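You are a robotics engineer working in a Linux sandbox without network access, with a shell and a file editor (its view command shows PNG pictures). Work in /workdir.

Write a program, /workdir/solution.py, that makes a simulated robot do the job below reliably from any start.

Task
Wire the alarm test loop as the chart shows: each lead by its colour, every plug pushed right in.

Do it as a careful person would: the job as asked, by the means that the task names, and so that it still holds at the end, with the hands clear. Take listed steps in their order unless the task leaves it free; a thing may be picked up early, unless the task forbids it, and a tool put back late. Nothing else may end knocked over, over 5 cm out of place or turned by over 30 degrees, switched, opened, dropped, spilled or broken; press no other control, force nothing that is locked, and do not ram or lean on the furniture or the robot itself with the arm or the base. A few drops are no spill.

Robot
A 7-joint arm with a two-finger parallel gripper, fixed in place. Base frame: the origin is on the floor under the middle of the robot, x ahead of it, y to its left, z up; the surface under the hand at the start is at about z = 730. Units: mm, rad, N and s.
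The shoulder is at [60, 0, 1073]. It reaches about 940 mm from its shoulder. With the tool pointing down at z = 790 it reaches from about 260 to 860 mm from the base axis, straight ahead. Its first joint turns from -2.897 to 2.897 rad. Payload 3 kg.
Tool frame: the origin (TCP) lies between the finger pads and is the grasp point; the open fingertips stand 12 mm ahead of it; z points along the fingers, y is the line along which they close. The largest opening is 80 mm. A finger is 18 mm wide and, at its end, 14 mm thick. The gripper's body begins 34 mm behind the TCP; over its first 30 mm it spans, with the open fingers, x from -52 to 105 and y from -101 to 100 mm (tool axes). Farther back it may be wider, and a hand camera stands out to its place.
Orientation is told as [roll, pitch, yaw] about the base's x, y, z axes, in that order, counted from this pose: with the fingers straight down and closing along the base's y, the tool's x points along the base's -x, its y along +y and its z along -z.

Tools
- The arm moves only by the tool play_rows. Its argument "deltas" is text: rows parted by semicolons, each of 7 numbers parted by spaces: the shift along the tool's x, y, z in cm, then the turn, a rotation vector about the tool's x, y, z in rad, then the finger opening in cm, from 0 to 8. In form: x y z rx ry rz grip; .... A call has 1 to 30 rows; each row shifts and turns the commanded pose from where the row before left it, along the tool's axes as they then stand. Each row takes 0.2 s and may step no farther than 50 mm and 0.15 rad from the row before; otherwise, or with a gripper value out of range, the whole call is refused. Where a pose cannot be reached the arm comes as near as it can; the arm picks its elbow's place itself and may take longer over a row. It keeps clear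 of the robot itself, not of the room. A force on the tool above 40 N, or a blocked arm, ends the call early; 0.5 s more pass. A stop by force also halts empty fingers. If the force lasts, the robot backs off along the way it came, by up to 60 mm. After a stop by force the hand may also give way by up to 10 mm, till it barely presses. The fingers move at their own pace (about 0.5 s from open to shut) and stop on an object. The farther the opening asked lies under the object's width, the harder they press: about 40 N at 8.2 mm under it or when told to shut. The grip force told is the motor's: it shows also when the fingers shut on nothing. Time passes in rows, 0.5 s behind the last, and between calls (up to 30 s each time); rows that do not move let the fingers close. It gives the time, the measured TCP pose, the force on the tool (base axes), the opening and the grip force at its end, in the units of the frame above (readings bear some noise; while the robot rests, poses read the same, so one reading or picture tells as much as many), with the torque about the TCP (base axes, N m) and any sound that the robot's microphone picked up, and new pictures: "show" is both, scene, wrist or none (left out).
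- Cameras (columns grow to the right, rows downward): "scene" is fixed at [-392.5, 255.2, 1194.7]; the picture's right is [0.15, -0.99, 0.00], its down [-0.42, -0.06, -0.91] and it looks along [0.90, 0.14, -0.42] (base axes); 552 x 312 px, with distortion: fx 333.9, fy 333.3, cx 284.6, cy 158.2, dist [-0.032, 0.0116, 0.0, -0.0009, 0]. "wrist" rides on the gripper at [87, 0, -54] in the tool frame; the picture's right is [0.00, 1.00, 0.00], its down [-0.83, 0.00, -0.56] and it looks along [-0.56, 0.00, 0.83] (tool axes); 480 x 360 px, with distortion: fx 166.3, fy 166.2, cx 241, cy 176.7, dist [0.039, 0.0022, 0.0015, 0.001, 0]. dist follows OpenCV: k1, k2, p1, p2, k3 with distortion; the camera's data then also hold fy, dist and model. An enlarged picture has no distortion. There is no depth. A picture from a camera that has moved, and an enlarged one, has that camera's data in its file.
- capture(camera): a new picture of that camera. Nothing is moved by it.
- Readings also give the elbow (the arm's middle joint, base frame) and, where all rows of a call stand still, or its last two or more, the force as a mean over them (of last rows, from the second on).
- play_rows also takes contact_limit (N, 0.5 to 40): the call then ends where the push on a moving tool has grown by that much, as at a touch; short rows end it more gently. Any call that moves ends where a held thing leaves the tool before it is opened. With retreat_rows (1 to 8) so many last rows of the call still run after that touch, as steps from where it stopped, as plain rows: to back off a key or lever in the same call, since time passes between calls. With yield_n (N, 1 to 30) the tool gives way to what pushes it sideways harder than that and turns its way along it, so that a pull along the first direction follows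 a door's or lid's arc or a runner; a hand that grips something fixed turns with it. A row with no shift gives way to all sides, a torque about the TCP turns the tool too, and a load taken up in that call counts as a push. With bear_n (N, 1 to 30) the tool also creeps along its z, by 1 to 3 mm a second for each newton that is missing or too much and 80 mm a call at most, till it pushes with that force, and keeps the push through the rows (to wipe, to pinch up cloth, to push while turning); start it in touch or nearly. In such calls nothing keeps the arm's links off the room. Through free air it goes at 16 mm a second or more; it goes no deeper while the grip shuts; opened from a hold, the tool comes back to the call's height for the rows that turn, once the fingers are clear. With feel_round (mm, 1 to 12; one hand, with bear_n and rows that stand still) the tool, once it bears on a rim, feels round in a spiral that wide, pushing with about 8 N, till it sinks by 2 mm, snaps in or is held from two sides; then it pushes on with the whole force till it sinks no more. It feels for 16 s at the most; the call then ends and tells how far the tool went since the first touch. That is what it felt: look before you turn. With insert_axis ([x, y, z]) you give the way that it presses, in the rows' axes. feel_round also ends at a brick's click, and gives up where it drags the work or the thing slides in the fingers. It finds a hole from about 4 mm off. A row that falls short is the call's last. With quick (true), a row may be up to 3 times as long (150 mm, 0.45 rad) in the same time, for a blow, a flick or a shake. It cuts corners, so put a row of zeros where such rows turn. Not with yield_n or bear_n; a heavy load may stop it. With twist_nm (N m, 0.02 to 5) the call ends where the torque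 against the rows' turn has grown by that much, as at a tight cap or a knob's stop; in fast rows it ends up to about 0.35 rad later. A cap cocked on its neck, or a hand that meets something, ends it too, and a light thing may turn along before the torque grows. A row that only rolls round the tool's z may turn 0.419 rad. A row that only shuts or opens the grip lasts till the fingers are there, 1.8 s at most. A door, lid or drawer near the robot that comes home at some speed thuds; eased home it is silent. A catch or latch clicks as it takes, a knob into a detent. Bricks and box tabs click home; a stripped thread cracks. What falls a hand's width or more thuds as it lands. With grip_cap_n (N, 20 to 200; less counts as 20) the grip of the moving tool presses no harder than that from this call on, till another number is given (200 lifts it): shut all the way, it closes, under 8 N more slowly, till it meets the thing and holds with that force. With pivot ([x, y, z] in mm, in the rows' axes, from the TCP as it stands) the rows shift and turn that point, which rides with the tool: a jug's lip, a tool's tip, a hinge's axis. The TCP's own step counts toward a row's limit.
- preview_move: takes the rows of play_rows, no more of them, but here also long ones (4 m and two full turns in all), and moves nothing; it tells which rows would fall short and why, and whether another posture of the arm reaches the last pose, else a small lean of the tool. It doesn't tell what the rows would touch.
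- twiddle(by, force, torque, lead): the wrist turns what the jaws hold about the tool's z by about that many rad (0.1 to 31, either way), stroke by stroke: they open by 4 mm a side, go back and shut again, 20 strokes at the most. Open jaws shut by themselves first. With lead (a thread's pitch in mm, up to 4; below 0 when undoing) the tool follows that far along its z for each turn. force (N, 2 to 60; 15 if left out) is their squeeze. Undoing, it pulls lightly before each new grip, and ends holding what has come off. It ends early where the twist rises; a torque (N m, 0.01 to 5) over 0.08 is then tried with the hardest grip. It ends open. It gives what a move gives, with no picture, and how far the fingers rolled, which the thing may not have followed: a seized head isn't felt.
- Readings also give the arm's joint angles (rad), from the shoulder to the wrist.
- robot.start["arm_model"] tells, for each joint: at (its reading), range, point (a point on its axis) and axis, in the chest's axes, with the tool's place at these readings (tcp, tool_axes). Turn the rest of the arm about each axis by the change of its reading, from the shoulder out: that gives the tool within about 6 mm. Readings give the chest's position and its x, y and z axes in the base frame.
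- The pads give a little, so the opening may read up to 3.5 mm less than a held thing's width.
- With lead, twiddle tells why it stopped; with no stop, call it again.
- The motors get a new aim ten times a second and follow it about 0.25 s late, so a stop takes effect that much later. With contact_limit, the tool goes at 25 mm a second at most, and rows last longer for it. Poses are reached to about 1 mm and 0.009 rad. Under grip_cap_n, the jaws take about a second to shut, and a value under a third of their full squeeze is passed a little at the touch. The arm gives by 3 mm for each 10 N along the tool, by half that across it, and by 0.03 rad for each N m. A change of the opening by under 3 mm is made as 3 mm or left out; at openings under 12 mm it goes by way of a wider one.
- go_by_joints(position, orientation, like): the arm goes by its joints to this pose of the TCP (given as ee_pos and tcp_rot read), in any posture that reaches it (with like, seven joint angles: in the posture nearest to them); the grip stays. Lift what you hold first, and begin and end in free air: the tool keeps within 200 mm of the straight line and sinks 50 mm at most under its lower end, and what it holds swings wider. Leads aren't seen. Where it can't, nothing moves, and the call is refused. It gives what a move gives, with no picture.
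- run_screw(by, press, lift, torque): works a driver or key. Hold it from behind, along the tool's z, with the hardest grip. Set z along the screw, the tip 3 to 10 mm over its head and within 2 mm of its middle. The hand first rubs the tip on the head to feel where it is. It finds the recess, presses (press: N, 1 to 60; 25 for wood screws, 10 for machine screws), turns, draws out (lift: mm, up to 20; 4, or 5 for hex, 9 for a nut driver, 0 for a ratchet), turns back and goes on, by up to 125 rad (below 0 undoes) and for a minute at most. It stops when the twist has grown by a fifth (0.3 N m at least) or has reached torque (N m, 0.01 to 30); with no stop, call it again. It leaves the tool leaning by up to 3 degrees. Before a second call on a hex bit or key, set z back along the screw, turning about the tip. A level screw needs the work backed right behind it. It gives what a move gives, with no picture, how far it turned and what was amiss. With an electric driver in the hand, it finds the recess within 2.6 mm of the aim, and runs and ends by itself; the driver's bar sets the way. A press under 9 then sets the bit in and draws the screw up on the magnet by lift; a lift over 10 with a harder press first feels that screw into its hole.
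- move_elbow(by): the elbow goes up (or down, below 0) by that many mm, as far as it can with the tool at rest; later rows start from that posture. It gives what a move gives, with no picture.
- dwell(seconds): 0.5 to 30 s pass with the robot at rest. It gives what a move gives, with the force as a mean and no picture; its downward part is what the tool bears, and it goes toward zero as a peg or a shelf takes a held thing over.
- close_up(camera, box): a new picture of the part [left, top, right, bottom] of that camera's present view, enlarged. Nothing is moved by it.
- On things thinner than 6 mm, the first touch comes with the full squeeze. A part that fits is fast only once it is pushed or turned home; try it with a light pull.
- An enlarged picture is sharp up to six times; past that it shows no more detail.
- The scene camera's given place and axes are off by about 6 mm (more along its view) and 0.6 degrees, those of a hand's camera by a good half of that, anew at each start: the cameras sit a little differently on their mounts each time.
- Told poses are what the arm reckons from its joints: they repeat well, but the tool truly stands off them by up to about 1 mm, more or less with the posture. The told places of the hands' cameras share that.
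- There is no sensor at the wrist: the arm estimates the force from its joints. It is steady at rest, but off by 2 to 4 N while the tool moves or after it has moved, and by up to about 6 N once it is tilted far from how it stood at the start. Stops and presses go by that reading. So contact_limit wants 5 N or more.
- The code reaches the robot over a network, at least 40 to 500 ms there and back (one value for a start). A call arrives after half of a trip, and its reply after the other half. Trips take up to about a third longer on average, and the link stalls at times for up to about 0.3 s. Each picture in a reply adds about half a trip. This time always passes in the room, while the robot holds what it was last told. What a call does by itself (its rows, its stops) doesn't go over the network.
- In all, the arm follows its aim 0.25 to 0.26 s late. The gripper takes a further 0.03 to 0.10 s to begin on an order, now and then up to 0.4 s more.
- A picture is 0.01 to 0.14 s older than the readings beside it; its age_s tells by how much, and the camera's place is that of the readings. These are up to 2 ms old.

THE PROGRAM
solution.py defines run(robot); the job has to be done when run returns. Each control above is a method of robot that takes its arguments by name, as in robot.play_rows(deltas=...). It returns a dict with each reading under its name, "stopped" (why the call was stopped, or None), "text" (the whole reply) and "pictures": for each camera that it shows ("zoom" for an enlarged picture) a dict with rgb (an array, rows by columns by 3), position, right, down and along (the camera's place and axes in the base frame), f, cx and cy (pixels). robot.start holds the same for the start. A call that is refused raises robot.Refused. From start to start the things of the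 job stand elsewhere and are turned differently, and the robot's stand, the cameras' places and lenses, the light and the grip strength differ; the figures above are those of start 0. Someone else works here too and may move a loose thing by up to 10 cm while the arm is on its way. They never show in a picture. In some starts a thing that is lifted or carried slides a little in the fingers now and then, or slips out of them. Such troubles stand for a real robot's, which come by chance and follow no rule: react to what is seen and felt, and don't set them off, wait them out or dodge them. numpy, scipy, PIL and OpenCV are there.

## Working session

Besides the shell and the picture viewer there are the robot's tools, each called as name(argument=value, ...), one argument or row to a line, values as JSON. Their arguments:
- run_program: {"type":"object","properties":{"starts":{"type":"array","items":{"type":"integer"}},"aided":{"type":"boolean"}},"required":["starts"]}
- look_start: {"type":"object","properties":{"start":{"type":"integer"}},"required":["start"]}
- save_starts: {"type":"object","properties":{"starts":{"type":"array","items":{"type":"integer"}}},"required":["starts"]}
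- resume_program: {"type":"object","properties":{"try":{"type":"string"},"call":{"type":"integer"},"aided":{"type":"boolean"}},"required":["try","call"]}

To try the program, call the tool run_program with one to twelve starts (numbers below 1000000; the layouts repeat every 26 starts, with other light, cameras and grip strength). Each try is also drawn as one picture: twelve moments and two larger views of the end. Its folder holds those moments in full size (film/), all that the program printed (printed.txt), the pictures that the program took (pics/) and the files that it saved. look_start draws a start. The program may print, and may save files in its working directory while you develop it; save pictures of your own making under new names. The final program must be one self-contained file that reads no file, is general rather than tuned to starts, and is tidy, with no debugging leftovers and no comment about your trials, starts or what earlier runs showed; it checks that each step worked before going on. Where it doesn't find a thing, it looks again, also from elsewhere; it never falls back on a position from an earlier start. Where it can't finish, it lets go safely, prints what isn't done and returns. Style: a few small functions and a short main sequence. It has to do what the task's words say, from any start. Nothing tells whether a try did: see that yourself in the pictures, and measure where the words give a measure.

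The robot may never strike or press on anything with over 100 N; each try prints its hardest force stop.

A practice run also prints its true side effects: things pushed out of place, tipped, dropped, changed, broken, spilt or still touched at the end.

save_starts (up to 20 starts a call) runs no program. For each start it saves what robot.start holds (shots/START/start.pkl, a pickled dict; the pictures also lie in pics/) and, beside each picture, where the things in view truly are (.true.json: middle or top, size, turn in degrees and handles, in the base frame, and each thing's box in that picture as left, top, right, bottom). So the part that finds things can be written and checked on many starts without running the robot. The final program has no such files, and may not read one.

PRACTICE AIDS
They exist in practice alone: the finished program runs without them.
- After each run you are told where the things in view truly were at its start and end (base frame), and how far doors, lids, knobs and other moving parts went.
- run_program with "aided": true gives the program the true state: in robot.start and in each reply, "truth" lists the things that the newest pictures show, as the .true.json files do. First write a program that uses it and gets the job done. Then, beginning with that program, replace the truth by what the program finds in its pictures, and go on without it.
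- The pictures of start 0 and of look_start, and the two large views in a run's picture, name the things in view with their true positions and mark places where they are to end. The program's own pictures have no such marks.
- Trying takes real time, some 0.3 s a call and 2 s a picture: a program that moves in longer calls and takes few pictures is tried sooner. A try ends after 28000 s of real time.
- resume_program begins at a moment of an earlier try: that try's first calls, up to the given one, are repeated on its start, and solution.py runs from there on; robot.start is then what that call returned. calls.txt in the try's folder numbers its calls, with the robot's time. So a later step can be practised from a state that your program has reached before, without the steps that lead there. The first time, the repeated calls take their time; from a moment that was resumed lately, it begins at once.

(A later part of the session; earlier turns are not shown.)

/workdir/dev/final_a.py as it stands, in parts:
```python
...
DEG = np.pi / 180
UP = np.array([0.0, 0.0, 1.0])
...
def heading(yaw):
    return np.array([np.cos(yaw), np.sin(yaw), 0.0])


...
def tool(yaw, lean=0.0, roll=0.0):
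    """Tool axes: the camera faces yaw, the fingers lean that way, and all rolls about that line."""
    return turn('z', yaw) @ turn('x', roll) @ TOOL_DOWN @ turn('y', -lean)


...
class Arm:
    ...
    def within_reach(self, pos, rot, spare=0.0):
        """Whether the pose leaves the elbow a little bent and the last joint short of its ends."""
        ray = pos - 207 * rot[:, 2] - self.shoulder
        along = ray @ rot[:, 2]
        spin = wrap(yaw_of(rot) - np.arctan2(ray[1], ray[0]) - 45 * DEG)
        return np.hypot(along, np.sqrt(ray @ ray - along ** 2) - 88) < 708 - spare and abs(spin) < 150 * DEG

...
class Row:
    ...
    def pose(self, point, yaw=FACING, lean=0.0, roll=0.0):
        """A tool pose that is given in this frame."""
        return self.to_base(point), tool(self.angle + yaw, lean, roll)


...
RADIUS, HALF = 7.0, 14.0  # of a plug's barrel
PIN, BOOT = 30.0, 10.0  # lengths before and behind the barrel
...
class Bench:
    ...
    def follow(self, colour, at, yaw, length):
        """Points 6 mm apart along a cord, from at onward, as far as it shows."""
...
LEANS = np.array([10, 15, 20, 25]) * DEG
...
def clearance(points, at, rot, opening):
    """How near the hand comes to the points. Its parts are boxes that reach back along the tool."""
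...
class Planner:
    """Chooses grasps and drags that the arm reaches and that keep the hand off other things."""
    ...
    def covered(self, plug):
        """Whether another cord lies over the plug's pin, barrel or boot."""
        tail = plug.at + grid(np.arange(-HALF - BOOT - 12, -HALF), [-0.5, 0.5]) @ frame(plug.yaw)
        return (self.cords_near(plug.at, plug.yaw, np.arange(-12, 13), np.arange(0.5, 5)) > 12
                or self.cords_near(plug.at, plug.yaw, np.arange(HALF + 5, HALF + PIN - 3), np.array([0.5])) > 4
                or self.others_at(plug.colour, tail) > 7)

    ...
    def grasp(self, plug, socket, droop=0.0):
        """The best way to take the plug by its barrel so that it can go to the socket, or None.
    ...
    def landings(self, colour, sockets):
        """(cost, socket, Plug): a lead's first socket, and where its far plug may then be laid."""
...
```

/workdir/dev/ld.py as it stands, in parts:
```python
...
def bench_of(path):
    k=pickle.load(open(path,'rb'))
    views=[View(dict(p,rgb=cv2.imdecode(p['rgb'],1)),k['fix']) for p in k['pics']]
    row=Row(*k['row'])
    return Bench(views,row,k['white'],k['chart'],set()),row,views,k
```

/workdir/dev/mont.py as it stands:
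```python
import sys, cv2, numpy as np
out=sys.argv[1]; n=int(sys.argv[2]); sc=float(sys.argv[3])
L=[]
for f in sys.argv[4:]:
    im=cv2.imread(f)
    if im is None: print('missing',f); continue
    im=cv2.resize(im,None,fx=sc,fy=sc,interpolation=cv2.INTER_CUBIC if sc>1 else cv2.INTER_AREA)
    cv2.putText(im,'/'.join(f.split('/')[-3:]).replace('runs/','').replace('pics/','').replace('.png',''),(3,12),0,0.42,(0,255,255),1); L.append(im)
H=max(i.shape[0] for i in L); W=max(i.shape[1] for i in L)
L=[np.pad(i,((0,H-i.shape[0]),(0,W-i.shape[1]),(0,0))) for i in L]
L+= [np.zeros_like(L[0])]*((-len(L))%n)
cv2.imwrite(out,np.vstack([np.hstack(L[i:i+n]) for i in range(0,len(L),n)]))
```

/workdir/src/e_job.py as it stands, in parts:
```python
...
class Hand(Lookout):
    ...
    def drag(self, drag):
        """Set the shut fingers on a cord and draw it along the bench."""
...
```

```bash
cd /workdir && cp -r src dev/src_032 && sh dev/build.sh; cat dev/ld.py; cat src/b_row.py; python3 dev/mont.py dev/m.png 3 1 runs/032_start1003/pics/0{25,27,29,47,49,52,70,72,75}_zoom.png
```

```text
import pickle, json, glob, sys
for f in sorted(glob.glob('/workdir/src/[a-y]_*.py')): exec(open(f).read())
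def log(*a): pass
def bench_of(path):
    k=pickle.load(open(path,'rb'))
    views=[View(dict(p,rgb=cv2.imdecode(p['rgb'],1)),k['fix']) for p in k['pics']]
    row=Row(*k['row'])
    return Bench(views,row,k['white'],k['chart'],set()),row,views,k


# ---------------------------------------------------------------- the row of sockets

DEVICE_PITCH, SOCKET_PAIR = 133.0, 58.0  # five devices, two sockets each
SOCKET_X = np.array([(i // 2 - 2) * DEVICE_PITCH + (i % 2 - 0.5) * SOCKET_PAIR for i in range(10)])
SOCKET_HEIGHT, SOCKET_RADIUS = 31.0, 7.3
BENCH_TOP = 730.0
FACING = np.pi / 2  # the yaw that points into the sockets


class Row:
    """The devices' frame: x along the row, y into the sockets, z up from the bench top."""

    def __init__(self, x, y, z, angle):
        self.numbers = np.array([x, y, z, angle])
        self.origin, self.angle, self.axes = self.numbers[:3], angle, turn('z', angle)
        self.inward = self.axes[:, 1]
        self.sockets = self.to_base(np.c_[SOCKET_X, np.zeros(10), np.full(10, SOCKET_HEIGHT)])

    def to_base(self, points):
        return self.origin + np.asarray(points) @ self.axes.T

    def to_row(self, points):
        return (np.asarray(points) - self.origin) @ self.axes

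    def pose(self, point, yaw=FACING, lean=0.0, roll=0.0):
        """A tool pose that is given in this frame."""
        return self.to_base(point), tool(self.angle + yaw, lean, roll)


def spot_row(view, yaw):
    """A rough Row from one far view: ten dark spots, spaced as the sockets are, facing the camera."""
    level = BENCH_TOP + SOCKET_HEIGHT
    flat = grid(np.arange(-520, 520, 2), np.arange(20, 460, 2)) @ turn('z', yaw - np.pi / 2).T
    points = flat + np.r_[view.eye[:2], level]
    light = np.log(view.sample(points).max(-1) + 8.0)
    dark = ndimage.grey_closing(ndimage.gaussian_filter(light, 1), 13) - ndimage.gaussian_filter(light, 1)
    dark = ndimage.gaussian_filter(dark, 1.5) - ndimage.gaussian_filter(dark, 6)
    peaks = (dark == ndimage.maximum_filter(dark, 9)) & (dark > 0.06) & view.sees(points)
    spots = points[peaks][np.argsort(-dark[peaks])[:200], :2]
    best, best_score = None, 7.0
    for i, j in ((0, 9), (1, 8), (0, 7), (2, 9)):
        span, apart = spots[None] - spots[:, None], SOCKET_X[j] - SOCKET_X[i]
        stretch = abs(np.linalg.norm(span, axis=-1) / apart - 1)
        fitting = (stretch < 0.03) & (span @ heading(yaw - np.pi / 2)[:2] > apart / 2)
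        for a, b in zip(*np.nonzero(fitting)):
            places = spots[a] + np.outer(SOCKET_X - SOCKET_X[i], span[a, b]) / apart
            misses = np.linalg.norm(places[:, None] - spots, axis=-1).min(1)
            score = np.exp(-(misses / 6) ** 2).sum() - 20 * stretch[a, b]
            if score > best_score:
                best, best_score = Row(*places.mean(0), BENCH_TOP, np.arctan2(*span[a, b][::-1])), score
    return best


def see_socket(view, row, index, reach):
    """Where on the devices' face an empty socket shows, within reach of where the row has it."""
    socket, cell = row.sockets[index], 0.4
    ray = socket - view.eye
    if not view.sees(socket, 14) or ray @ row.inward < 0.4 * np.linalg.norm(ray):
        return None
    side = np.arange(-26, 27) * cell
    pattern = np.clip(np.hypot(*np.meshgrid(side, side)) - SOCKET_RADIUS + 0.5, 0, 1).astype(np.float32)
    wide = np.arange(-26 - int(reach / cell), 27 + int(reach / cell)) * cell
    face = np.array([row.axes[:, 0], UP, row.inward])
    patch = view.sample(socket + grid(wide, wide) @ face).mean(-1).astype(np.float32)
    match = cv2.matchTemplate(patch, pattern, cv2.TM_CCOEFF_NORMED)
    if match.max() < 0.7:
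        return None
    peak = np.array(ndimage.center_of_mass(np.maximum(match - match.max() + 0.05, 0)))
    return socket + (wide[26] + cell * peak[::-1]) @ face[:2]


def socket_marks(view, row, reach):
    """(socket, pixel) for each empty socket that shows."""
    places = [see_socket(view, row, index, reach) for index in range(len(SOCKET_X))]
    return [(index, view.project(place)) for index, place in enumerate(places) if place is not None]


def fit_row(sightings, row):
    """The Row and the camera's mounting error that best explain the sockets seen, and the misfit."""
    def misfit(numbers):
        sockets = Row(*numbers[:4]).sockets
        errors = [(View(picture, numbers[4:]).project(sockets[[i for i, _ in marks]]) - [m for _, m in marks])
                  * 170 / picture['f'] / 0.25 for picture, marks in sightings if marks]
        return np.r_[np.concatenate(errors).ravel(), (numbers[2] - BENCH_TOP) / 0.03,
                     numbers[4:7] / [3.0, 3.0, 6.0], numbers[7:] / 0.006]

    fit = optimize.least_squares(misfit, np.r_[row.numbers, np.zeros(6)], loss='soft_l1', x_scale='jac')
    return Row(*fit.x[:4]), fit.x[4:], np.median(abs(fit.fun))
```

View /workdir/dev/m.png

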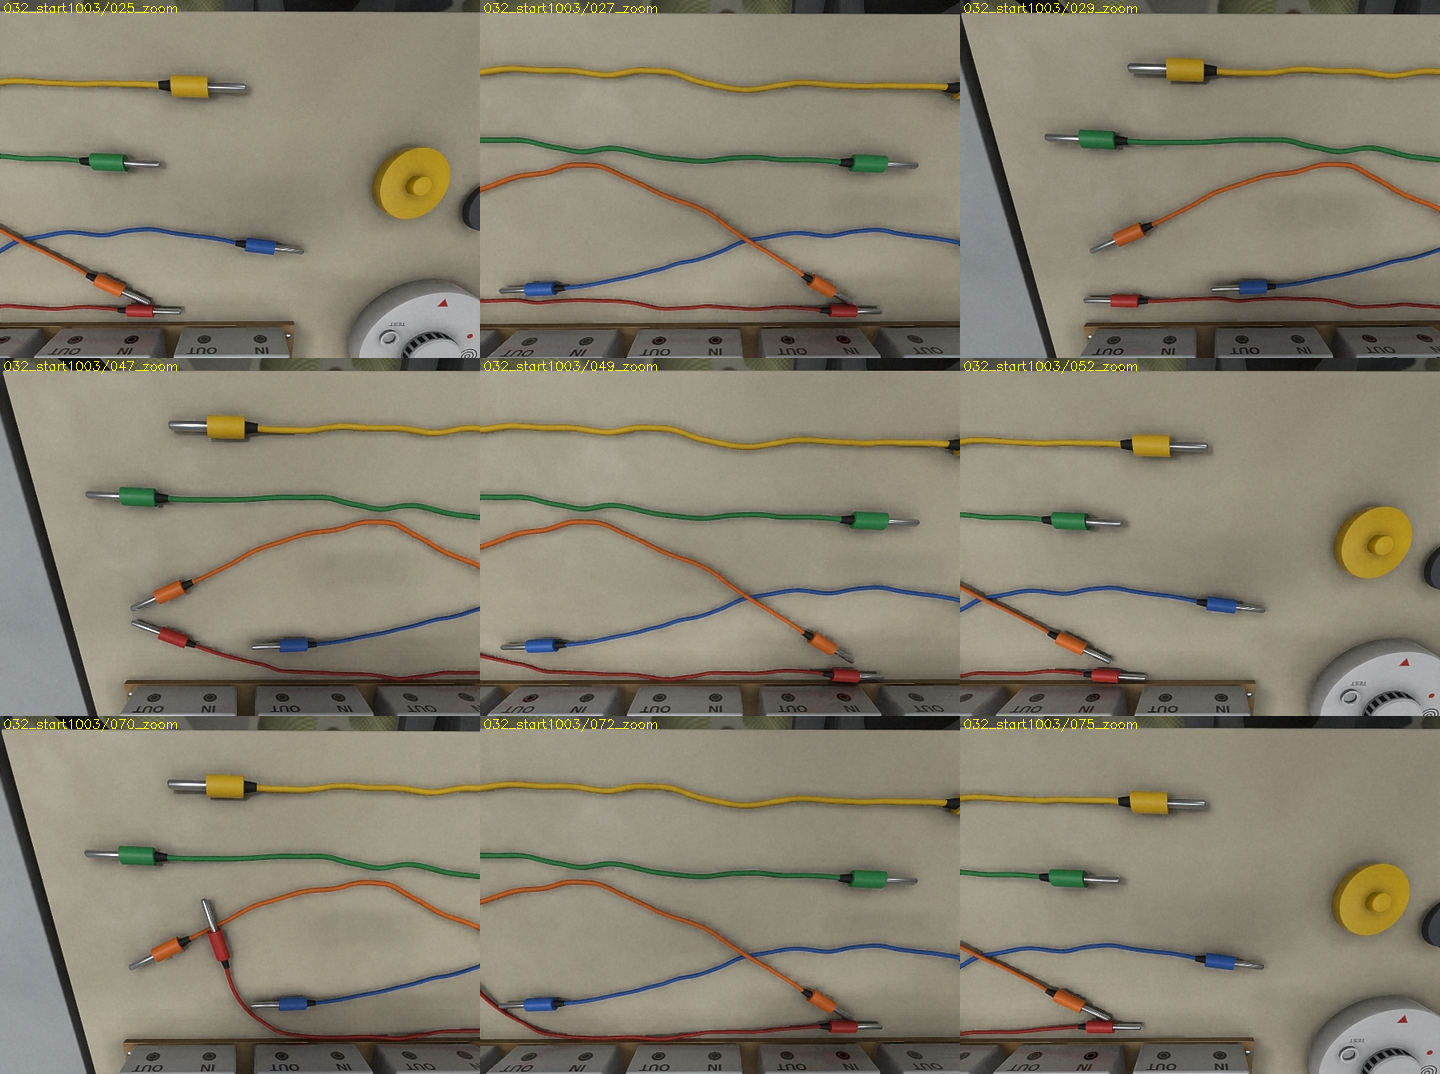

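run_program(
  starts=[1003],
)

```text
start 1003: the program ran to its end; ended at 1393 s after 876 calls; force stops 0; side effects: none; picture: runs/033_start1003/film.png
truly, at the start (base frame, mm): red lead middle [519.0, 493.0, 733.0]; red plug middle [283.0, 500.0, 737.0], turned 88.0 degrees; red plug middle [755.0, 486.0, 737.0], turned 88.0 degrees; yellow lead middle [450.0, 291.0, 733.0]; yellow plug middle [214.0, 298.0, 737.0], turned 89.0 degrees; yellow plug middle [686.0, 286.0, 737.0], turned 89.0 degrees; green lead middle [524.0, 342.0, 733.0]; green plug middle [288.0, 352.0, 737.0], turned 88.0 degrees; green plug middle [759.0, 333.0, 737.0], turned 88.0 degrees; blue lead middle [389.0, 434.0, 733.0]; blue plug middle [156.0, 429.0, 737.0], turned 82.0 degrees; blue plug middle [620.0, 472.0, 737.0], turned 92.0 degrees; orange lead middle [522.0, 389.0, 734.0]; orange plug middle [312.0, 474.0, 737.0], turned 59.0 degrees; orange plug middle [741.0, 418.0, 737.0], turned 113.0 degrees
truly, at the end (base frame, mm): red lead middle [514.0, 504.0, 734.0]; red plug middle [281.0, 502.0, 737.0], turned 90.0 degrees; red plug middle [715.0, 421.0, 737.0], turned 38.0 degrees; yellow lead middle [281.0, 393.0, 743.0]; yellow plug middle [298.0, 516.0, 761.0], turned 1.0 degrees; yellow plug middle [223.0, 516.0, 761.0], turned -180.0 degrees; green lead middle [460.0, 397.0, 746.0]; green plug middle [564.0, 516.0, 761.0], turned -180.0 degrees; green plug middle [356.0, 516.0, 761.0], turned 0.0 degrees; blue lead middle [643.0, 390.0, 743.0]; blue plug middle [697.0, 516.0, 761.0], turned 0.0 degrees; blue plug middle [622.0, 516.0, 761.0], turned -180.0 degrees; orange lead middle [601.0, 427.0, 743.0]; orange plug middle [431.0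, 516.0, 761.0], turned 0.0 degrees; orange plug middle [755.0, 516.0, 761.0], turned -180.0 degrees
Not done: the red plug for socket 1 from the left is not right in.
Not done: the red plug for socket 6 from the left is not right in.
```

```bash
cd /workdir && grep -E '#|dragged|failed|hooked' runs/033_start1003/log.txt | head -50; python3 dev/mont.py dev/m.png 2 0.9 runs/033_start1003/b{00,01,02,03,04,05,06,07,08,09,10,11,12,13}.png
```

```text
28 #0 DRAG [244.0 -31.2 15.5] [90.0 14.0] [-81.3 -81.3 0.0]
44 dragged [-81.3 -81.3 -0.0] [-0.1 -0.2 0.4] 0.00
61 #1 DRAG [234.3 -37.3 14.6] [90.0 6.0] [-70.7 -70.7 0.0]
79 dragged [-70.7 -70.7 -0.0] [0.1 -0.5 -0.2] 0.00
96 #2 WIRE orange [274.7 -105.7] 23.86 c4.7 z16 [23.9 25.0 -14.0] 26 9 orange [-84.9 -146.0] -164.13
187 #3 WIRE orange [-71.0 -134.0] -180.00 c1.4 z15 [-180.0 10.0 0.0] 26 4
235 #4 WIRE yellow [217.0 -234.0] 0.00 c1.4 z15 [0.0 10.0 0.0] 26 1 yellow [144.6 -140.0] -14.96
317 #5 WIRE yellow [141.7 -143.5] 6.57 c2.7 z18 [6.6 10.0 0.0] 26 2
373 #6 WIRE blue [-294.9 -93.9] 171.72 c5.5 z16 [147.7 20.0 0.0] 40 8 blue [-146.2 -134.0] -165.93
460 #7 WIRE blue [-140.1 -135.6] -177.40 c2.7 z18 [-177.4 10.0 0.0] 26 7
515 #8 DRAG [201.4 -196.5 15.5] [90.0 14.0] [-15.3 37.0 0.0]
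531 dragged [-15.3 37.0 -0.0] [0.1 -2.0 3.3] 0.00
548 #9 WIRE green [-203.0 -193.0] -180.00 c3.9 z18 [-180.0 10.0 0.0] 21 6 green [-275.9 -146.0] -164.13
632 #10 WIRE green [-270.0 -134.0] -180.00 c1.4 z15 [-180.0 10.0 0.0] 26 3
697 #11 PRESS_IN c0.0 z40 [90.0 15.0 0.0] 24 8 1.50
747 #12 PRESS_IN c0.0 z40 [90.0 15.0 0.0] 24 4 1.63
810 #13 PRESS_IN c0.0 z40 [90.0 20.0 -18.0] 24 9 1.88
874 #14 PRESS_IN c0.0 z40 [90.0 15.0 0.0] 24 1 4.03
939 #15 PRESS_IN c0.0 z40 [90.0 15.0 0.0] 24 2 1.57
1005 #16 PRESS_IN c0.0 z40 [90.0 15.0 0.0] 24 3 1.83
1070 #17 PRESS_IN c0.0 z40 [90.0 15.0 0.0] 24 6 1.56
1136 #18 PRESS_IN c0.0 z40 [90.0 15.0 0.0] 24 7 2.16
1169 #19 PRESS_IN c0.0 z40 [90.0 15.0 0.0] 24 8 1.81
1217 #20 PRESS_IN c0.0 z40 [90.0 20.0 -18.0] 24 9 1.56
1393 #21 END
```

View /workdir/dev/m.png

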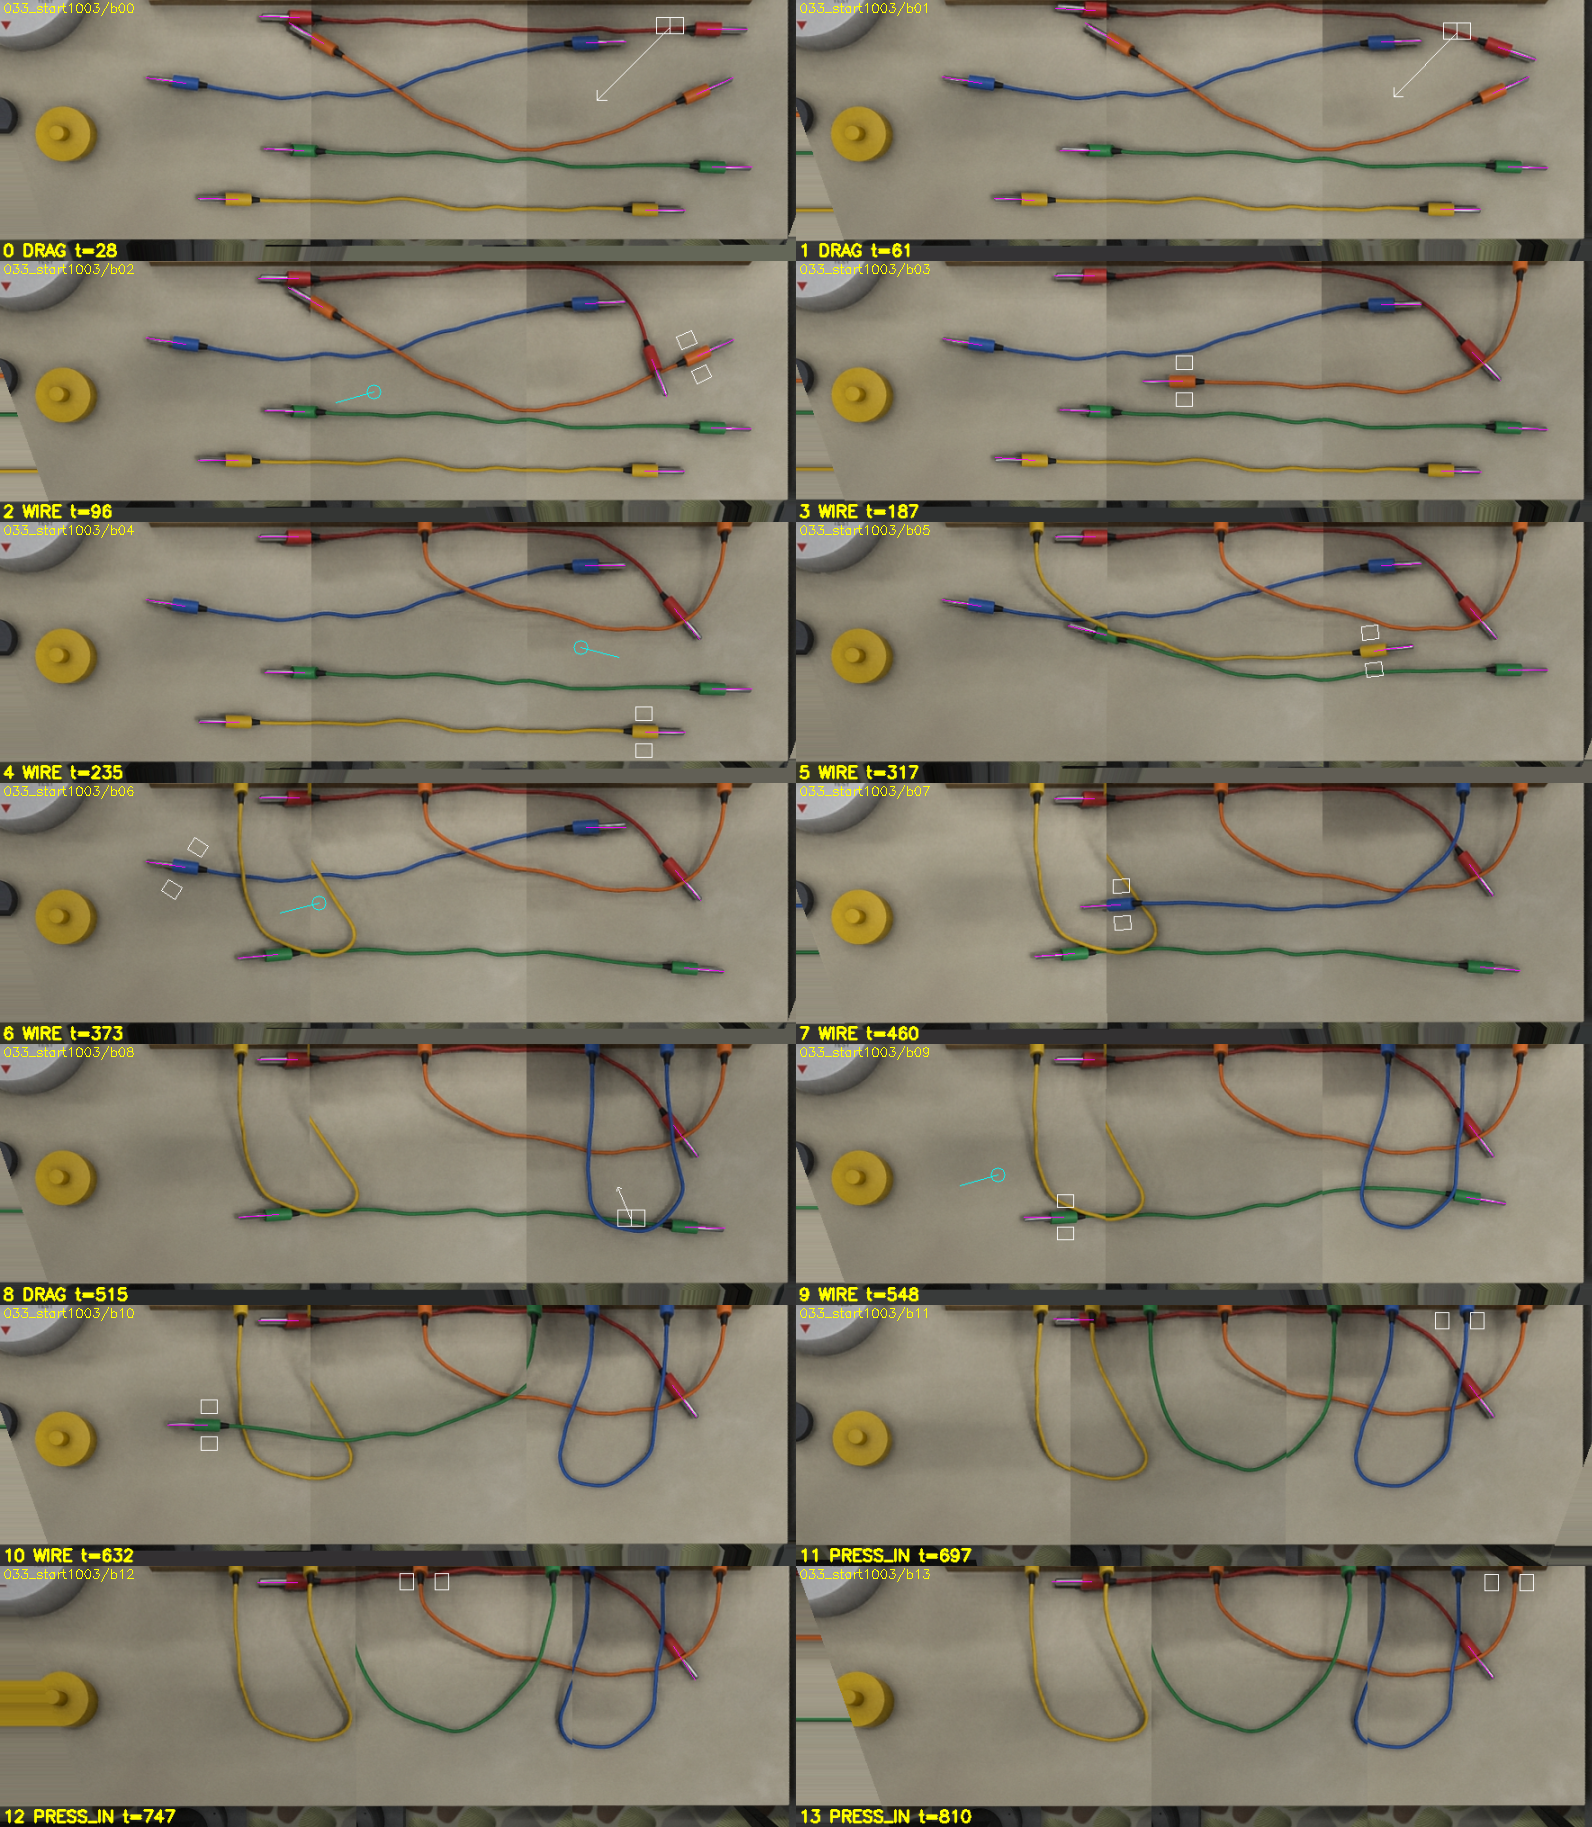

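```bash
cd /workdir && cat > dev/t_why.py <<'EOF'
exec(open('/workdir/dev/ld.py').read())
class A(Arm):
    def __init__(s): s.shoulder=np.array([60,0,1073.])
colour=int(sys.argv[1])
for f in sys.argv[2:]:
    bench,row,views,k=bench_of(f)
    pl=Planner(A(),row,bench,np.random.default_rng(0))
    sockets=[s for s,c in enumerate(k['chart']) if c==colour]
    L=list(pl.landings(colour,sockets)); print(f,'landings',len(L), min(L,key=lambda o:o[0])[:2] if L else None)
    for p in bench.plugs:
        if p.colour!=colour: continue
        print('  ',p.at[:2].round(),round(p.yaw/DEG),'covered',pl.covered(p),'grasp',[pl.grasp(p,s) is not None for s in sockets],'drag',pl.drag(p))
        cord=bench.follow(p.colour, p.at - (HALF + BOOT) * heading(p.yaw), p.yaw + np.pi, 150); print('     cord',len(cord), cord[::4,:2].round().tolist())
        for lean in LEANS[[0,3]]:
            print('     lean',round(lean/DEG),[(sk,pl.arm.within_reach(*row.pose(p.at+15*UP,p.yaw+sk*DEG,lean)),round(clearance(pl.fixed,p.at+10*UP,tool(p.yaw+sk*DEG,lean),21))) for sk in (0,-24,24,36)])
EOF
python3 dev/t_why.py 0 runs/033_start1003/s0{2,3,4,6,8}.pkl runs/033_start1003/s11.pkl
```

```text
runs/033_start1003/s02.pkl landings 18 (np.float32(0.36620063), 0)
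   [ 224. -110.] -70 covered False grasp [True, True] drag Drag(cost=np.float64(3.0798948928689676), at=array([210.93577186, -69.55569935,  14.57501891]), yaw=np.float64(1.5707963267948966), lean=0.10471975511965978, shift=array([-36.9551813 , -15.30733729,   0.        ]))
     cord 25 [[215.0, -82.0], [206.0, -59.0], [193.0, -39.0], [175.0, -24.0], [154.0, -13.0], [130.0, -8.0], [106.0, -6.0]]
     lean 10 [(0, np.False_, -4), (-24, np.False_, -5), (24, np.True_, 8), (36, np.True_, 9)]
     lean 25 [(0, np.False_, -19), (-24, np.False_, -23), (24, np.True_, -4), (36, np.True_, 2)]
   [-169.  -20.] -180 covered False grasp [False, False] drag Drag(cost=np.float64(12.300718497297169), at=array([-121.02283181,  -21.62768997,   16.1976656 ]), yaw=np.float64(1.5707963267948966), lean=0.3839724354387525, shift=array([-1.8369702e-14, -1.0000000e+02,  0.0000000e+00]))
     cord 25 [[-139.0, -20.0], [-115.0, -19.0], [-91.0, -17.0], [-67.0, -16.0], [-43.0, -16.0], [-19.0, -14.0], [4.0, -10.0]]
     lean 10 [(0, np.True_, -20), (-24, np.True_, -20), (24, np.True_, -27), (36, np.True_, -27)]
     lean 25 [(0, np.True_, -21), (-24, np.True_, -20), (24, np.True_, -27), (36, np.True_, -27)]
runs/033_start1003/s03.pkl landings 18 (np.float32(0.7567349), 0)
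   [ 251. -102.] -46 covered False grasp [False, False] drag Drag(cost=np.float64(3.202370637472306), at=array([223.32304109, -69.55862349,  14.57501891]), yaw=np.float64(1.5707963267948966), lean=0.10471975511965978, shift=array([-36.9551813 , -15.30733729,   0.        ]))
     cord 25 [[231.0, -80.0], [215.0, -62.0], [196.0, -47.0], [175.0, -35.0], [154.0, -24.0], [131.0, -18.0], [107.0, -14.0]]
     lean 10 [(0, np.True_, 0), (-24, np.False_, -10), (24, np.True_, -2), (36, np.True_, -2)]
     lean 25 [(0, np.True_, -9), (-24, np.False_, -25), (24, np.True_, -4), (36, np.True_, -4)]
   [-169.  -17.] -180 covered False grasp [False, False] drag None
     cord 25 [[-139.0, -17.0], [-115.0, -16.0], [-91.0, -13.0], [-67.0, -11.0], [-43.0, -11.0], [-19.0, -10.0], [4.0, -7.0]]
     lean 10 [(0, np.True_, -20), (-24, np.True_, -21), (24, np.True_, -27), (36, np.True_, -26)]
     lean 25 [(0, np.True_, -21), (-24, np.True_, -20), (24, np.True_, -27), (36, np.True_, -28)]
runs/033_start1003/s04.pkl landings 18 (np.float32(0.3226543), 0)
   [-169.  -17.] -180 covered False grasp [False, False] drag None
     cord 25 [[-139.0, -17.0], [-115.0, -16.0], [-91.0, -13.0], [-67.0, -11.0], [-43.0, -11.0], [-19.0, -10.0], [4.0, -7.0]]
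     lean 10 [(0, np.True_, -20), (-24, np.True_, -21), (24, np.True_, -27), (36, np.True_, -26)]
     lean 25 [(0, np.True_, -21), (-24, np.True_, -20), (24, np.True_, -27), (36, np.True_, -28)]
   [249. -97.] -51 covered False grasp [False, False] drag Drag(cost=np.float64(3.3030942119428177), at=array([226.57334421, -67.85874497,  14.57501891]), yaw=np.float64(1.8325957145940461), lean=0.10471975511965978, shift=array([-28.28427125, -28.28427125,   0.        ]))
     cord 25 [[231.0, -73.0], [215.0, -55.0], [197.0, -39.0], [176.0, -27.0], [155.0, -17.0], [131.0, -13.0], [107.0, -11.0]]
     lean 10 [(0, np.True_, -6), (-24, np.False_, -12), (24, np.True_, -4), (36, np.True_, -7)]
     lean 25 [(0, np.True_, -15), (-24, np.False_, -28), (24, np.True_, -8), (36, np.True_, -8)]
runs/033_start1003/s06.pkl landings 18 (np.float32(0.25744998), 0)
   [250. -98.] -49 covered False grasp [False, False] drag Drag(cost=np.float64(3.8023706374723067), at=array([223.35922226, -64.26689007,  14.57501891]), yaw=np.float64(1.5707963267948966), lean=0.10471975511965978, shift=array([-50.81337429, -21.04758878,   0.        ]))
     cord 25 [[230.0, -75.0], [216.0, -56.0], [197.0, -40.0], [177.0, -27.0], [155.0, -17.0], [132.0, -14.0], [108.0, -11.0]]
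     lean 10 [(0, np.True_, -3), (-24, np.False_, -12), (24, np.True_, -4), (36, np.True_, -5)]
     lean 25 [(0, np.True_, -14), (-24, np.False_, -26), (24, np.True_, -7), (36, np.True_, -8)]
   [-168.  -17.] -180 covered False grasp [False, False] drag None
     cord 25 [[-138.0, -17.0], [-115.0, -16.0], [-91.0, -13.0], [-67.0, -11.0], [-43.0, -11.0], [-19.0, -10.0], [5.0, -7.0]]
     lean 10 [(0, np.True_, -20), (-24, np.True_, -20), (24, np.True_, -27), (36, np.True_, -26)]
     lean 25 [(0, np.True_, -21), (-24, np.True_, -20), (24, np.True_, -27), (36, np.True_, -28)]
runs/033_start1003/s08.pkl landings 18 (np.float32(0.25744998), 0)
   [-170.  -18.] -180 covered False grasp [False, False] drag None
     cord 25 [[-140.0, -17.0], [-116.0, -15.0], [-92.0, -13.0], [-68.0, -10.0], [-44.0, -10.0], [-20.0, -10.0], [3.0, -7.0]]
     lean 10 [(0, np.True_, -21), (-24, np.True_, -21), (24, np.True_, -27), (36, np.True_, -26)]
     lean 25 [(0, np.True_, -20), (-24, np.True_, -19), (24, np.True_, -27), (36, np.True_, -28)]
   [248. -91.] -53 covered True grasp [False, False] drag None
     cord 25 [[230.0, -67.0], [216.0, -48.0], [198.0, -31.0], [177.0, -19.0], [156.0, -9.0], [132.0, -8.0], [108.0, -7.0]]
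     lean 10 [(0, np.True_, -11), (-24, np.False_, -13), (24, np.True_, -8), (36, np.True_, -9)]
     lean 25 [(0, np.True_, -22), (-24, np.False_, -27), (24, np.True_, -14), (36, np.True_, -13)]
runs/033_start1003/s11.pkl landings 18 (np.float32(0.53302944), 0)
   [248. -90.] -52 covered True grasp [False, False] drag None
     cord 24 [[230.0, -66.0], [215.0, -47.0], [197.0, -31.0], [177.0, -19.0], [154.0, -11.0], [130.0, -8.0]]
     lean 10 [(0, np.True_, -12), (-24, np.False_, -13), (24, np.True_, -8), (36, np.True_, -9)]
     lean 25 [(0, np.True_, -21), (-24, np.False_, -28), (24, np.True_, -15), (36, np.True_, -14)]
   [-170.  -17.] 178 covered False grasp [False, False] drag None
     cord 25 [[-140.0, -18.0], [-116.0, -17.0], [-93.0, -13.0], [-69.0, -11.0], [-45.0, -11.0], [-21.0, -10.0], [3.0, -7.0]]
     lean 10 [(0, np.True_, -19), (-24, np.True_, -21), (24, np.True_, -28), (36, np.True_, -26)]
     lean 25 [(0, np.True_, -21), (-24, np.True_, -20), (24, np.True_, -28), (36, np.True_, -28)]
```

```bash
cd /workdir && cat dev/ed.py; cat dev/sum.py; cat > dev/t_bold.py <<'EOF'
exec(open('/workdir/dev/ld.py').read())
class A(Arm):
    def __init__(s): s.shoulder=np.array([60,0,1073.])
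STUB=STUB[:0]
for f in sys.argv[1:]:
    bench,row,views,k=bench_of(f)
    pl=Planner(A(),row,bench,np.random.default_rng(0))
    for p in bench.plugs:
        if p.colour==0: print(f,p.at[:2].round(),pl.drag(p))
EOF
python3 dev/t_bold.py runs/033_start1003/s08.pkl runs/033_start1003/s1[1-5].pkl; for r in 028 029 030 031; do for d in runs/${r}_*; do echo -n "$(basename $d):$(grep -c ' DRAG ' $d/log.txt) "; done; echo; done
```

```text
def sub(path, pairs):
    s=open(path).read()
    for a,b in pairs:
        assert s.count(a)==1,(path,a,s.count(a))
        s=s.replace(a,b)
    open(path,'w').write(s)
def between(path,a,b):
    s=open(path).read(); i=s.index(a); j=s.index(b,i) if b else len(s); return s[i:j]
A,B,C,P,J=['/workdir/src/'+n+'.py' for n in ('a_arm','b_row','c_sight','d_plan','e_job')]
import sys,glob,re
for d in sorted(glob.glob(f'/workdir/runs/{sys.argv[1]}'+('' if 'start' in sys.argv[1] else '_start*')),key=lambda d:int(d.split('start')[-1])):
    L=((open(d+'/log.txt').read() if glob.glob(d+'/log.txt') else '')+open(d+'/printed.txt').read()).split('\n')
    c=lambda w:sum(w in l for l in L)
    print(d.split('/')[-1],' '.join(f'{w.lower()} {c(w)}' for w in ('WIRE','DRAG','BEGIN','PRESS','failed','felt','!!!') if c(w)),'|',[l for l in L if l][-1][:110])
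    if len(sys.argv)>2:
        for l in L:
            if re.search(sys.argv[2],l): print('   ',l[:200])
runs/033_start1003/s08.pkl [-170.  -18.] None
runs/033_start1003/s08.pkl [248. -91.] Drag(cost=np.float64(3.9272858441104357), at=array([219.76228178, -51.33937243,  14.57501891]), yaw=np.float64(1.5707963267948966), lean=0.10471975511965978, shift=array([-28.28427125, -28.28427125,   0.        ]))
runs/033_start1003/s11.pkl [248. -90.] Drag(cost=np.float64(3.475290672588892), at=array([223.02116462, -55.3358561 ,  14.57501891]), yaw=np.float64(1.5707963267948966), lean=0.10471975511965978, shift=array([-28.28427125, -28.28427125,   0.        ]))
runs/033_start1003/s11.pkl [-170.  -17.] None
runs/033_start1003/s12.pkl [248. -90.] Drag(cost=np.float64(7.565707428984652), at=array([219.94530508, -50.36465227,  14.57501891]), yaw=np.float64(1.3089969389957472), lean=0.10471975511965978, shift=array([-28.28427125, -28.28427125,   0.        ]))
runs/033_start1003/s12.pkl [-170.  -19.] None
runs/033_start1003/s13.pkl [-172.  -18.] None
runs/033_start1003/s13.pkl [247. -90.] Drag(cost=np.float64(6.493007447038705), at=array([219.4759483 , -50.19771956,  14.57501891]), yaw=np.float64(1.3089969389957472), lean=0.10471975511965978, shift=array([-28.28427125, -28.28427125,   0.        ]))
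runs/033_start1003/s14.pkl [-170.  -18.] None
runs/033_start1003/s14.pkl [247. -89.] Drag(cost=np.float64(4.929576167719466), at=array([215.14567345, -45.21204789,  14.57501891]), yaw=np.float64(1.3089969389957472), lean=0.10471975511965978, shift=array([-28.28427125, -28.28427125,   0.        ]))
runs/033_start1003/s15.pkl [-170.  -17.] None
runs/033_start1003/s15.pkl [247. -89.] Drag(cost=np.float64(7.657145330707201), at=array([226.26511078, -57.61254792,  15.52084578]), yaw=np.float64(1.5707963267948966), lean=0.24434609527920614, shift=array([-28.28427125, -28.28427125,   0.        ]))
028_start0:1 028_start12:6 028_start13:10 028_start15:2 028_start16:2 028_start17:10 028_start18:2 028_start20:1 028_start3:8 
029_start104:1 029_start105:2 029_start106:3 029_start108:3 029_start109:1 029_start110:3 029_start111:3 029_start112:0 029_start113:3 029_start114:0 029_start115:0 029_start3:1 
030_start116:2 030_start117:1 030_start118:2 030_start119:2 030_start120:1 030_start121:9 030_start122:2 030_start123:2 030_start124:1 030_start125:12 030_start126:1 030_start127:4 
031_start130:3 031_start131:3 031_start132:2 031_start133:1 031_start135:5 031_start136:0 031_start137:2 031_start139:2 031_start147:1 031_start151:2 031_start154:4 031_start155:2 
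```

```bash
cd /workdir && for d in 030_start121 030_start125; do grep -E '#' runs/$d/log.txt | cut -c1-100; done; python3 dev/mont.py dev/m.png 3 0.6 $(ls runs/030_start125/b*.png | head -21)
```

```text
29 #0 DRAG [93.9 -63.3 14.6] [90.0 6.0] [-0.0 -70.0 0.0]
63 #1 WIRE orange [-225.0 -88.0] -180.00 c7.6 z16 [-216.0 20.0 0.0] 40 9 orange [-84.9 -146.0] -164.
157 #2 PRESS_IN c0.0 z40 [90.0 15.0 0.0] 24 9 0
193 #3 WIRE orange [-70.0 -135.0] -180.00 c2.7 z18 [-180.0 10.0 0.0] 26 4
242 #4 WIRE yellow [-279.5 -234.0] -180.00 c1.4 z15 [-180.0 10.0 0.0] 26 1 yellow [133.1 -176.0] -20
328 #5 WIRE yellow [131.9 -164.5] 2.37 c3.0 z18 [2.4 10.0 0.0] 26 2
385 #6 WIRE red [147.0 -121.8] -1.59 c5.4 z18 [-1.6 10.0 0.0] 26 0 red [77.3 -170.0] -19.52
426 #7 WIRE red [148.0 -126.0] 0.00 c4.5 z18 [0.0 10.0 0.0] 26 0 red [81.3 -158.0] -17.69
506 #8 WIRE red [65.5 -159.5] 4.12 c4.1 z18 [4.1 10.0 0.0] 26 5
553 #9 DRAG [168.7 -128.9 15.5] [105.0 14.0] [-40.0 0.0 0.0]
583 #10 WIRE blue [264.8 -140.0] 5.23 c2.3 z16 [5.2 20.0 0.0] 26 8 blue [-139.3 -158.0] -162.31
666 #11 WIRE blue [-131.4 -143.0] -160.57 c3.5 z18 [-160.6 10.0 0.0] 26 7
721 #12 DRAG [161.2 -121.6 14.6] [120.0 6.0] [-15.3 -37.0 0.0]
765 #13 WIRE green [209.3 -156.0] -13.66 c2.5 z18 [-13.7 10.0 0.0] 26 6 green [-275.9 -146.0] -164.1
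809 #14 WIRE green [240.8 -152.6] -6.17 c3.2 z18 [-6.2 10.0 0.0] 26 6 green [-275.9 -146.0] -164.13
826 #15 DRAG [193.9 -155.2 14.6] [105.0 6.0] [-40.0 0.0 0.0]
857 #16 DRAG [-160.7 -125.0 14.6] [15.0 6.0] [40.0 0.0 0.0]
889 #17 WIRE green [-176.2 -123.3] 161.03 c4.1 z18 [161.0 10.0 0.0] 26 6 green [-274.2 -152.0] -163.
931 #18 DRAG [167.6 -165.9 14.6] [90.0 6.0] [-15.3 -37.0 0.0]
961 #19 DRAG [-133.7 -152.8 14.6] [90.0 6.0] [37.0 -15.3 0.0]
992 #20 DRAG [142.3 -224.0 14.6] [75.0 6.0] [-15.3 37.0 0.0]
1023 #21 DRAG [153.5 -181.5 14.6] [15.0 6.0] [-28.3 28.3 0.0]
1054 #22 WIRE green [-145.3 -128.8] 123.72 c3.8 z18 [123.7 10.0 0.0] 26 6 green [-274.2 -152.0] -163
1168 #23 WIRE green [-207.9 -124.1] 118.89 c3.4 z18 [118.9 10.0 0.0] 26 6 green [-275.9 -146.0] -164
1249 #24 WIRE green [-232.8 -147.4] 126.88 c2.9 z18 [126.9 10.0 0.0] 26 3
1480 #25 END
31 #0 DRAG [-248.1 -23.7 16.2] [90.0 22.0] [91.9 -91.9 0.0]
68 #1 DRAG [-244.1 -23.0 16.2] [90.0 22.0] [81.3 -81.3 0.0]
104 #2 WIRE red [-272.0 -131.9] 170.42 c1.4 z15 [170.4 10.0 0.0] 26 0 red [88.2 -134.0] -14.07
182 #3 WIRE red [58.0 -117.5] 18.52 c1.4 z15 [18.5 10.0 0.0] 26 5
229 #4 WIRE orange [-233.3 -122.7] -134.46 c7.7 z19 [-134.5 20.0 -18.0] 26 9 orange [-83.2 -152.0] -
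249 #5 WIRE yellow [-261.5 -237.0] -180.00 c1.4 z15 [-180.0 10.0 0.0] 26 1 yellow [146.2 -134.0] -14
328 #6 WIRE yellow [134.1 -142.4] 7.47 c2.6 z18 [7.5 10.0 0.0] 26 2
383 #7 WIRE blue [164.0 -194.0] 0.00 c2.3 z16 [0.0 20.0 0.0] 26 8 blue [-135.3 -170.0] -160.48
465 #8 WIRE blue [-131.0 -178.0] -180.00 c1.4 z15 [-180.0 10.0 0.0] 26 7
522 #9 DRAG [-203.2 -85.0 14.6] [75.0 6.0] [37.0 -15.3 0.0]
552 #10 DRAG [223.0 -136.0 14.6] [120.0 6.0] [-40.0 0.0 0.0]
584 #11 DRAG [215.6 -129.2 14.6] [90.0 6.0] [-40.0 0.0 0.0]
617 #12 DRAG [-111.0 -49.1 14.6] [90.0 6.0] [49.5 -49.5 0.0]
649 #13 DRAG [-180.5 -108.2 14.6] [90.0 6.0] [-37.0 15.3 0.0]
682 #14 DRAG [-210.0 -95.1 14.6] [90.0 6.0] [37.0 -15.3 0.0]
714 #15 WIRE green [-117.1 -111.9] -138.51 c4.1 z18 [-138.5 10.0 0.0] 26 6 green [-275.9 -146.0] -16
735 #16 WIRE green [-117.0 -112.2] -137.81 c4.2 z18 [-137.8 10.0 0.0] 26 6 green [-275.9 -146.0] -16
755 #17 DRAG [-181.5 -107.9 14.6] [90.0 6.0] [-28.3 28.3 0.0]
788 #18 DRAG [-88.3 -87.4 14.6] [60.0 6.0] [37.0 -15.3 0.0]
820 #19 DRAG [-69.9 -86.2 14.6] [60.0 6.0] [28.3 -28.3 0.0]
852 #20 DRAG [-199.6 -90.5 14.6] [75.0 6.0] [37.0 -15.3 0.0]
884 #21 WIRE orange [-205.6 -149.1] -131.10 c4.9 z16 [-131.1 25.0 -14.0] 26 9 orange [-48.3 -176.0] 
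975 #22 WIRE orange [-70.8 -164.6] -172.80 c1.4 z15 [-172.8 10.0 0.0] 26 4
1022 #23 WIRE green [236.1 -175.4] -40.20 c2.9 z18 [-40.2 10.0 0.0] 26 6 green [-275.9 -146.0] -164.
1103 #24 WIRE green [-276.0 -127.0] -180.00 c1.4 z15 [-180.0 10.0 0.0] 26 3
1334 #25 END
```

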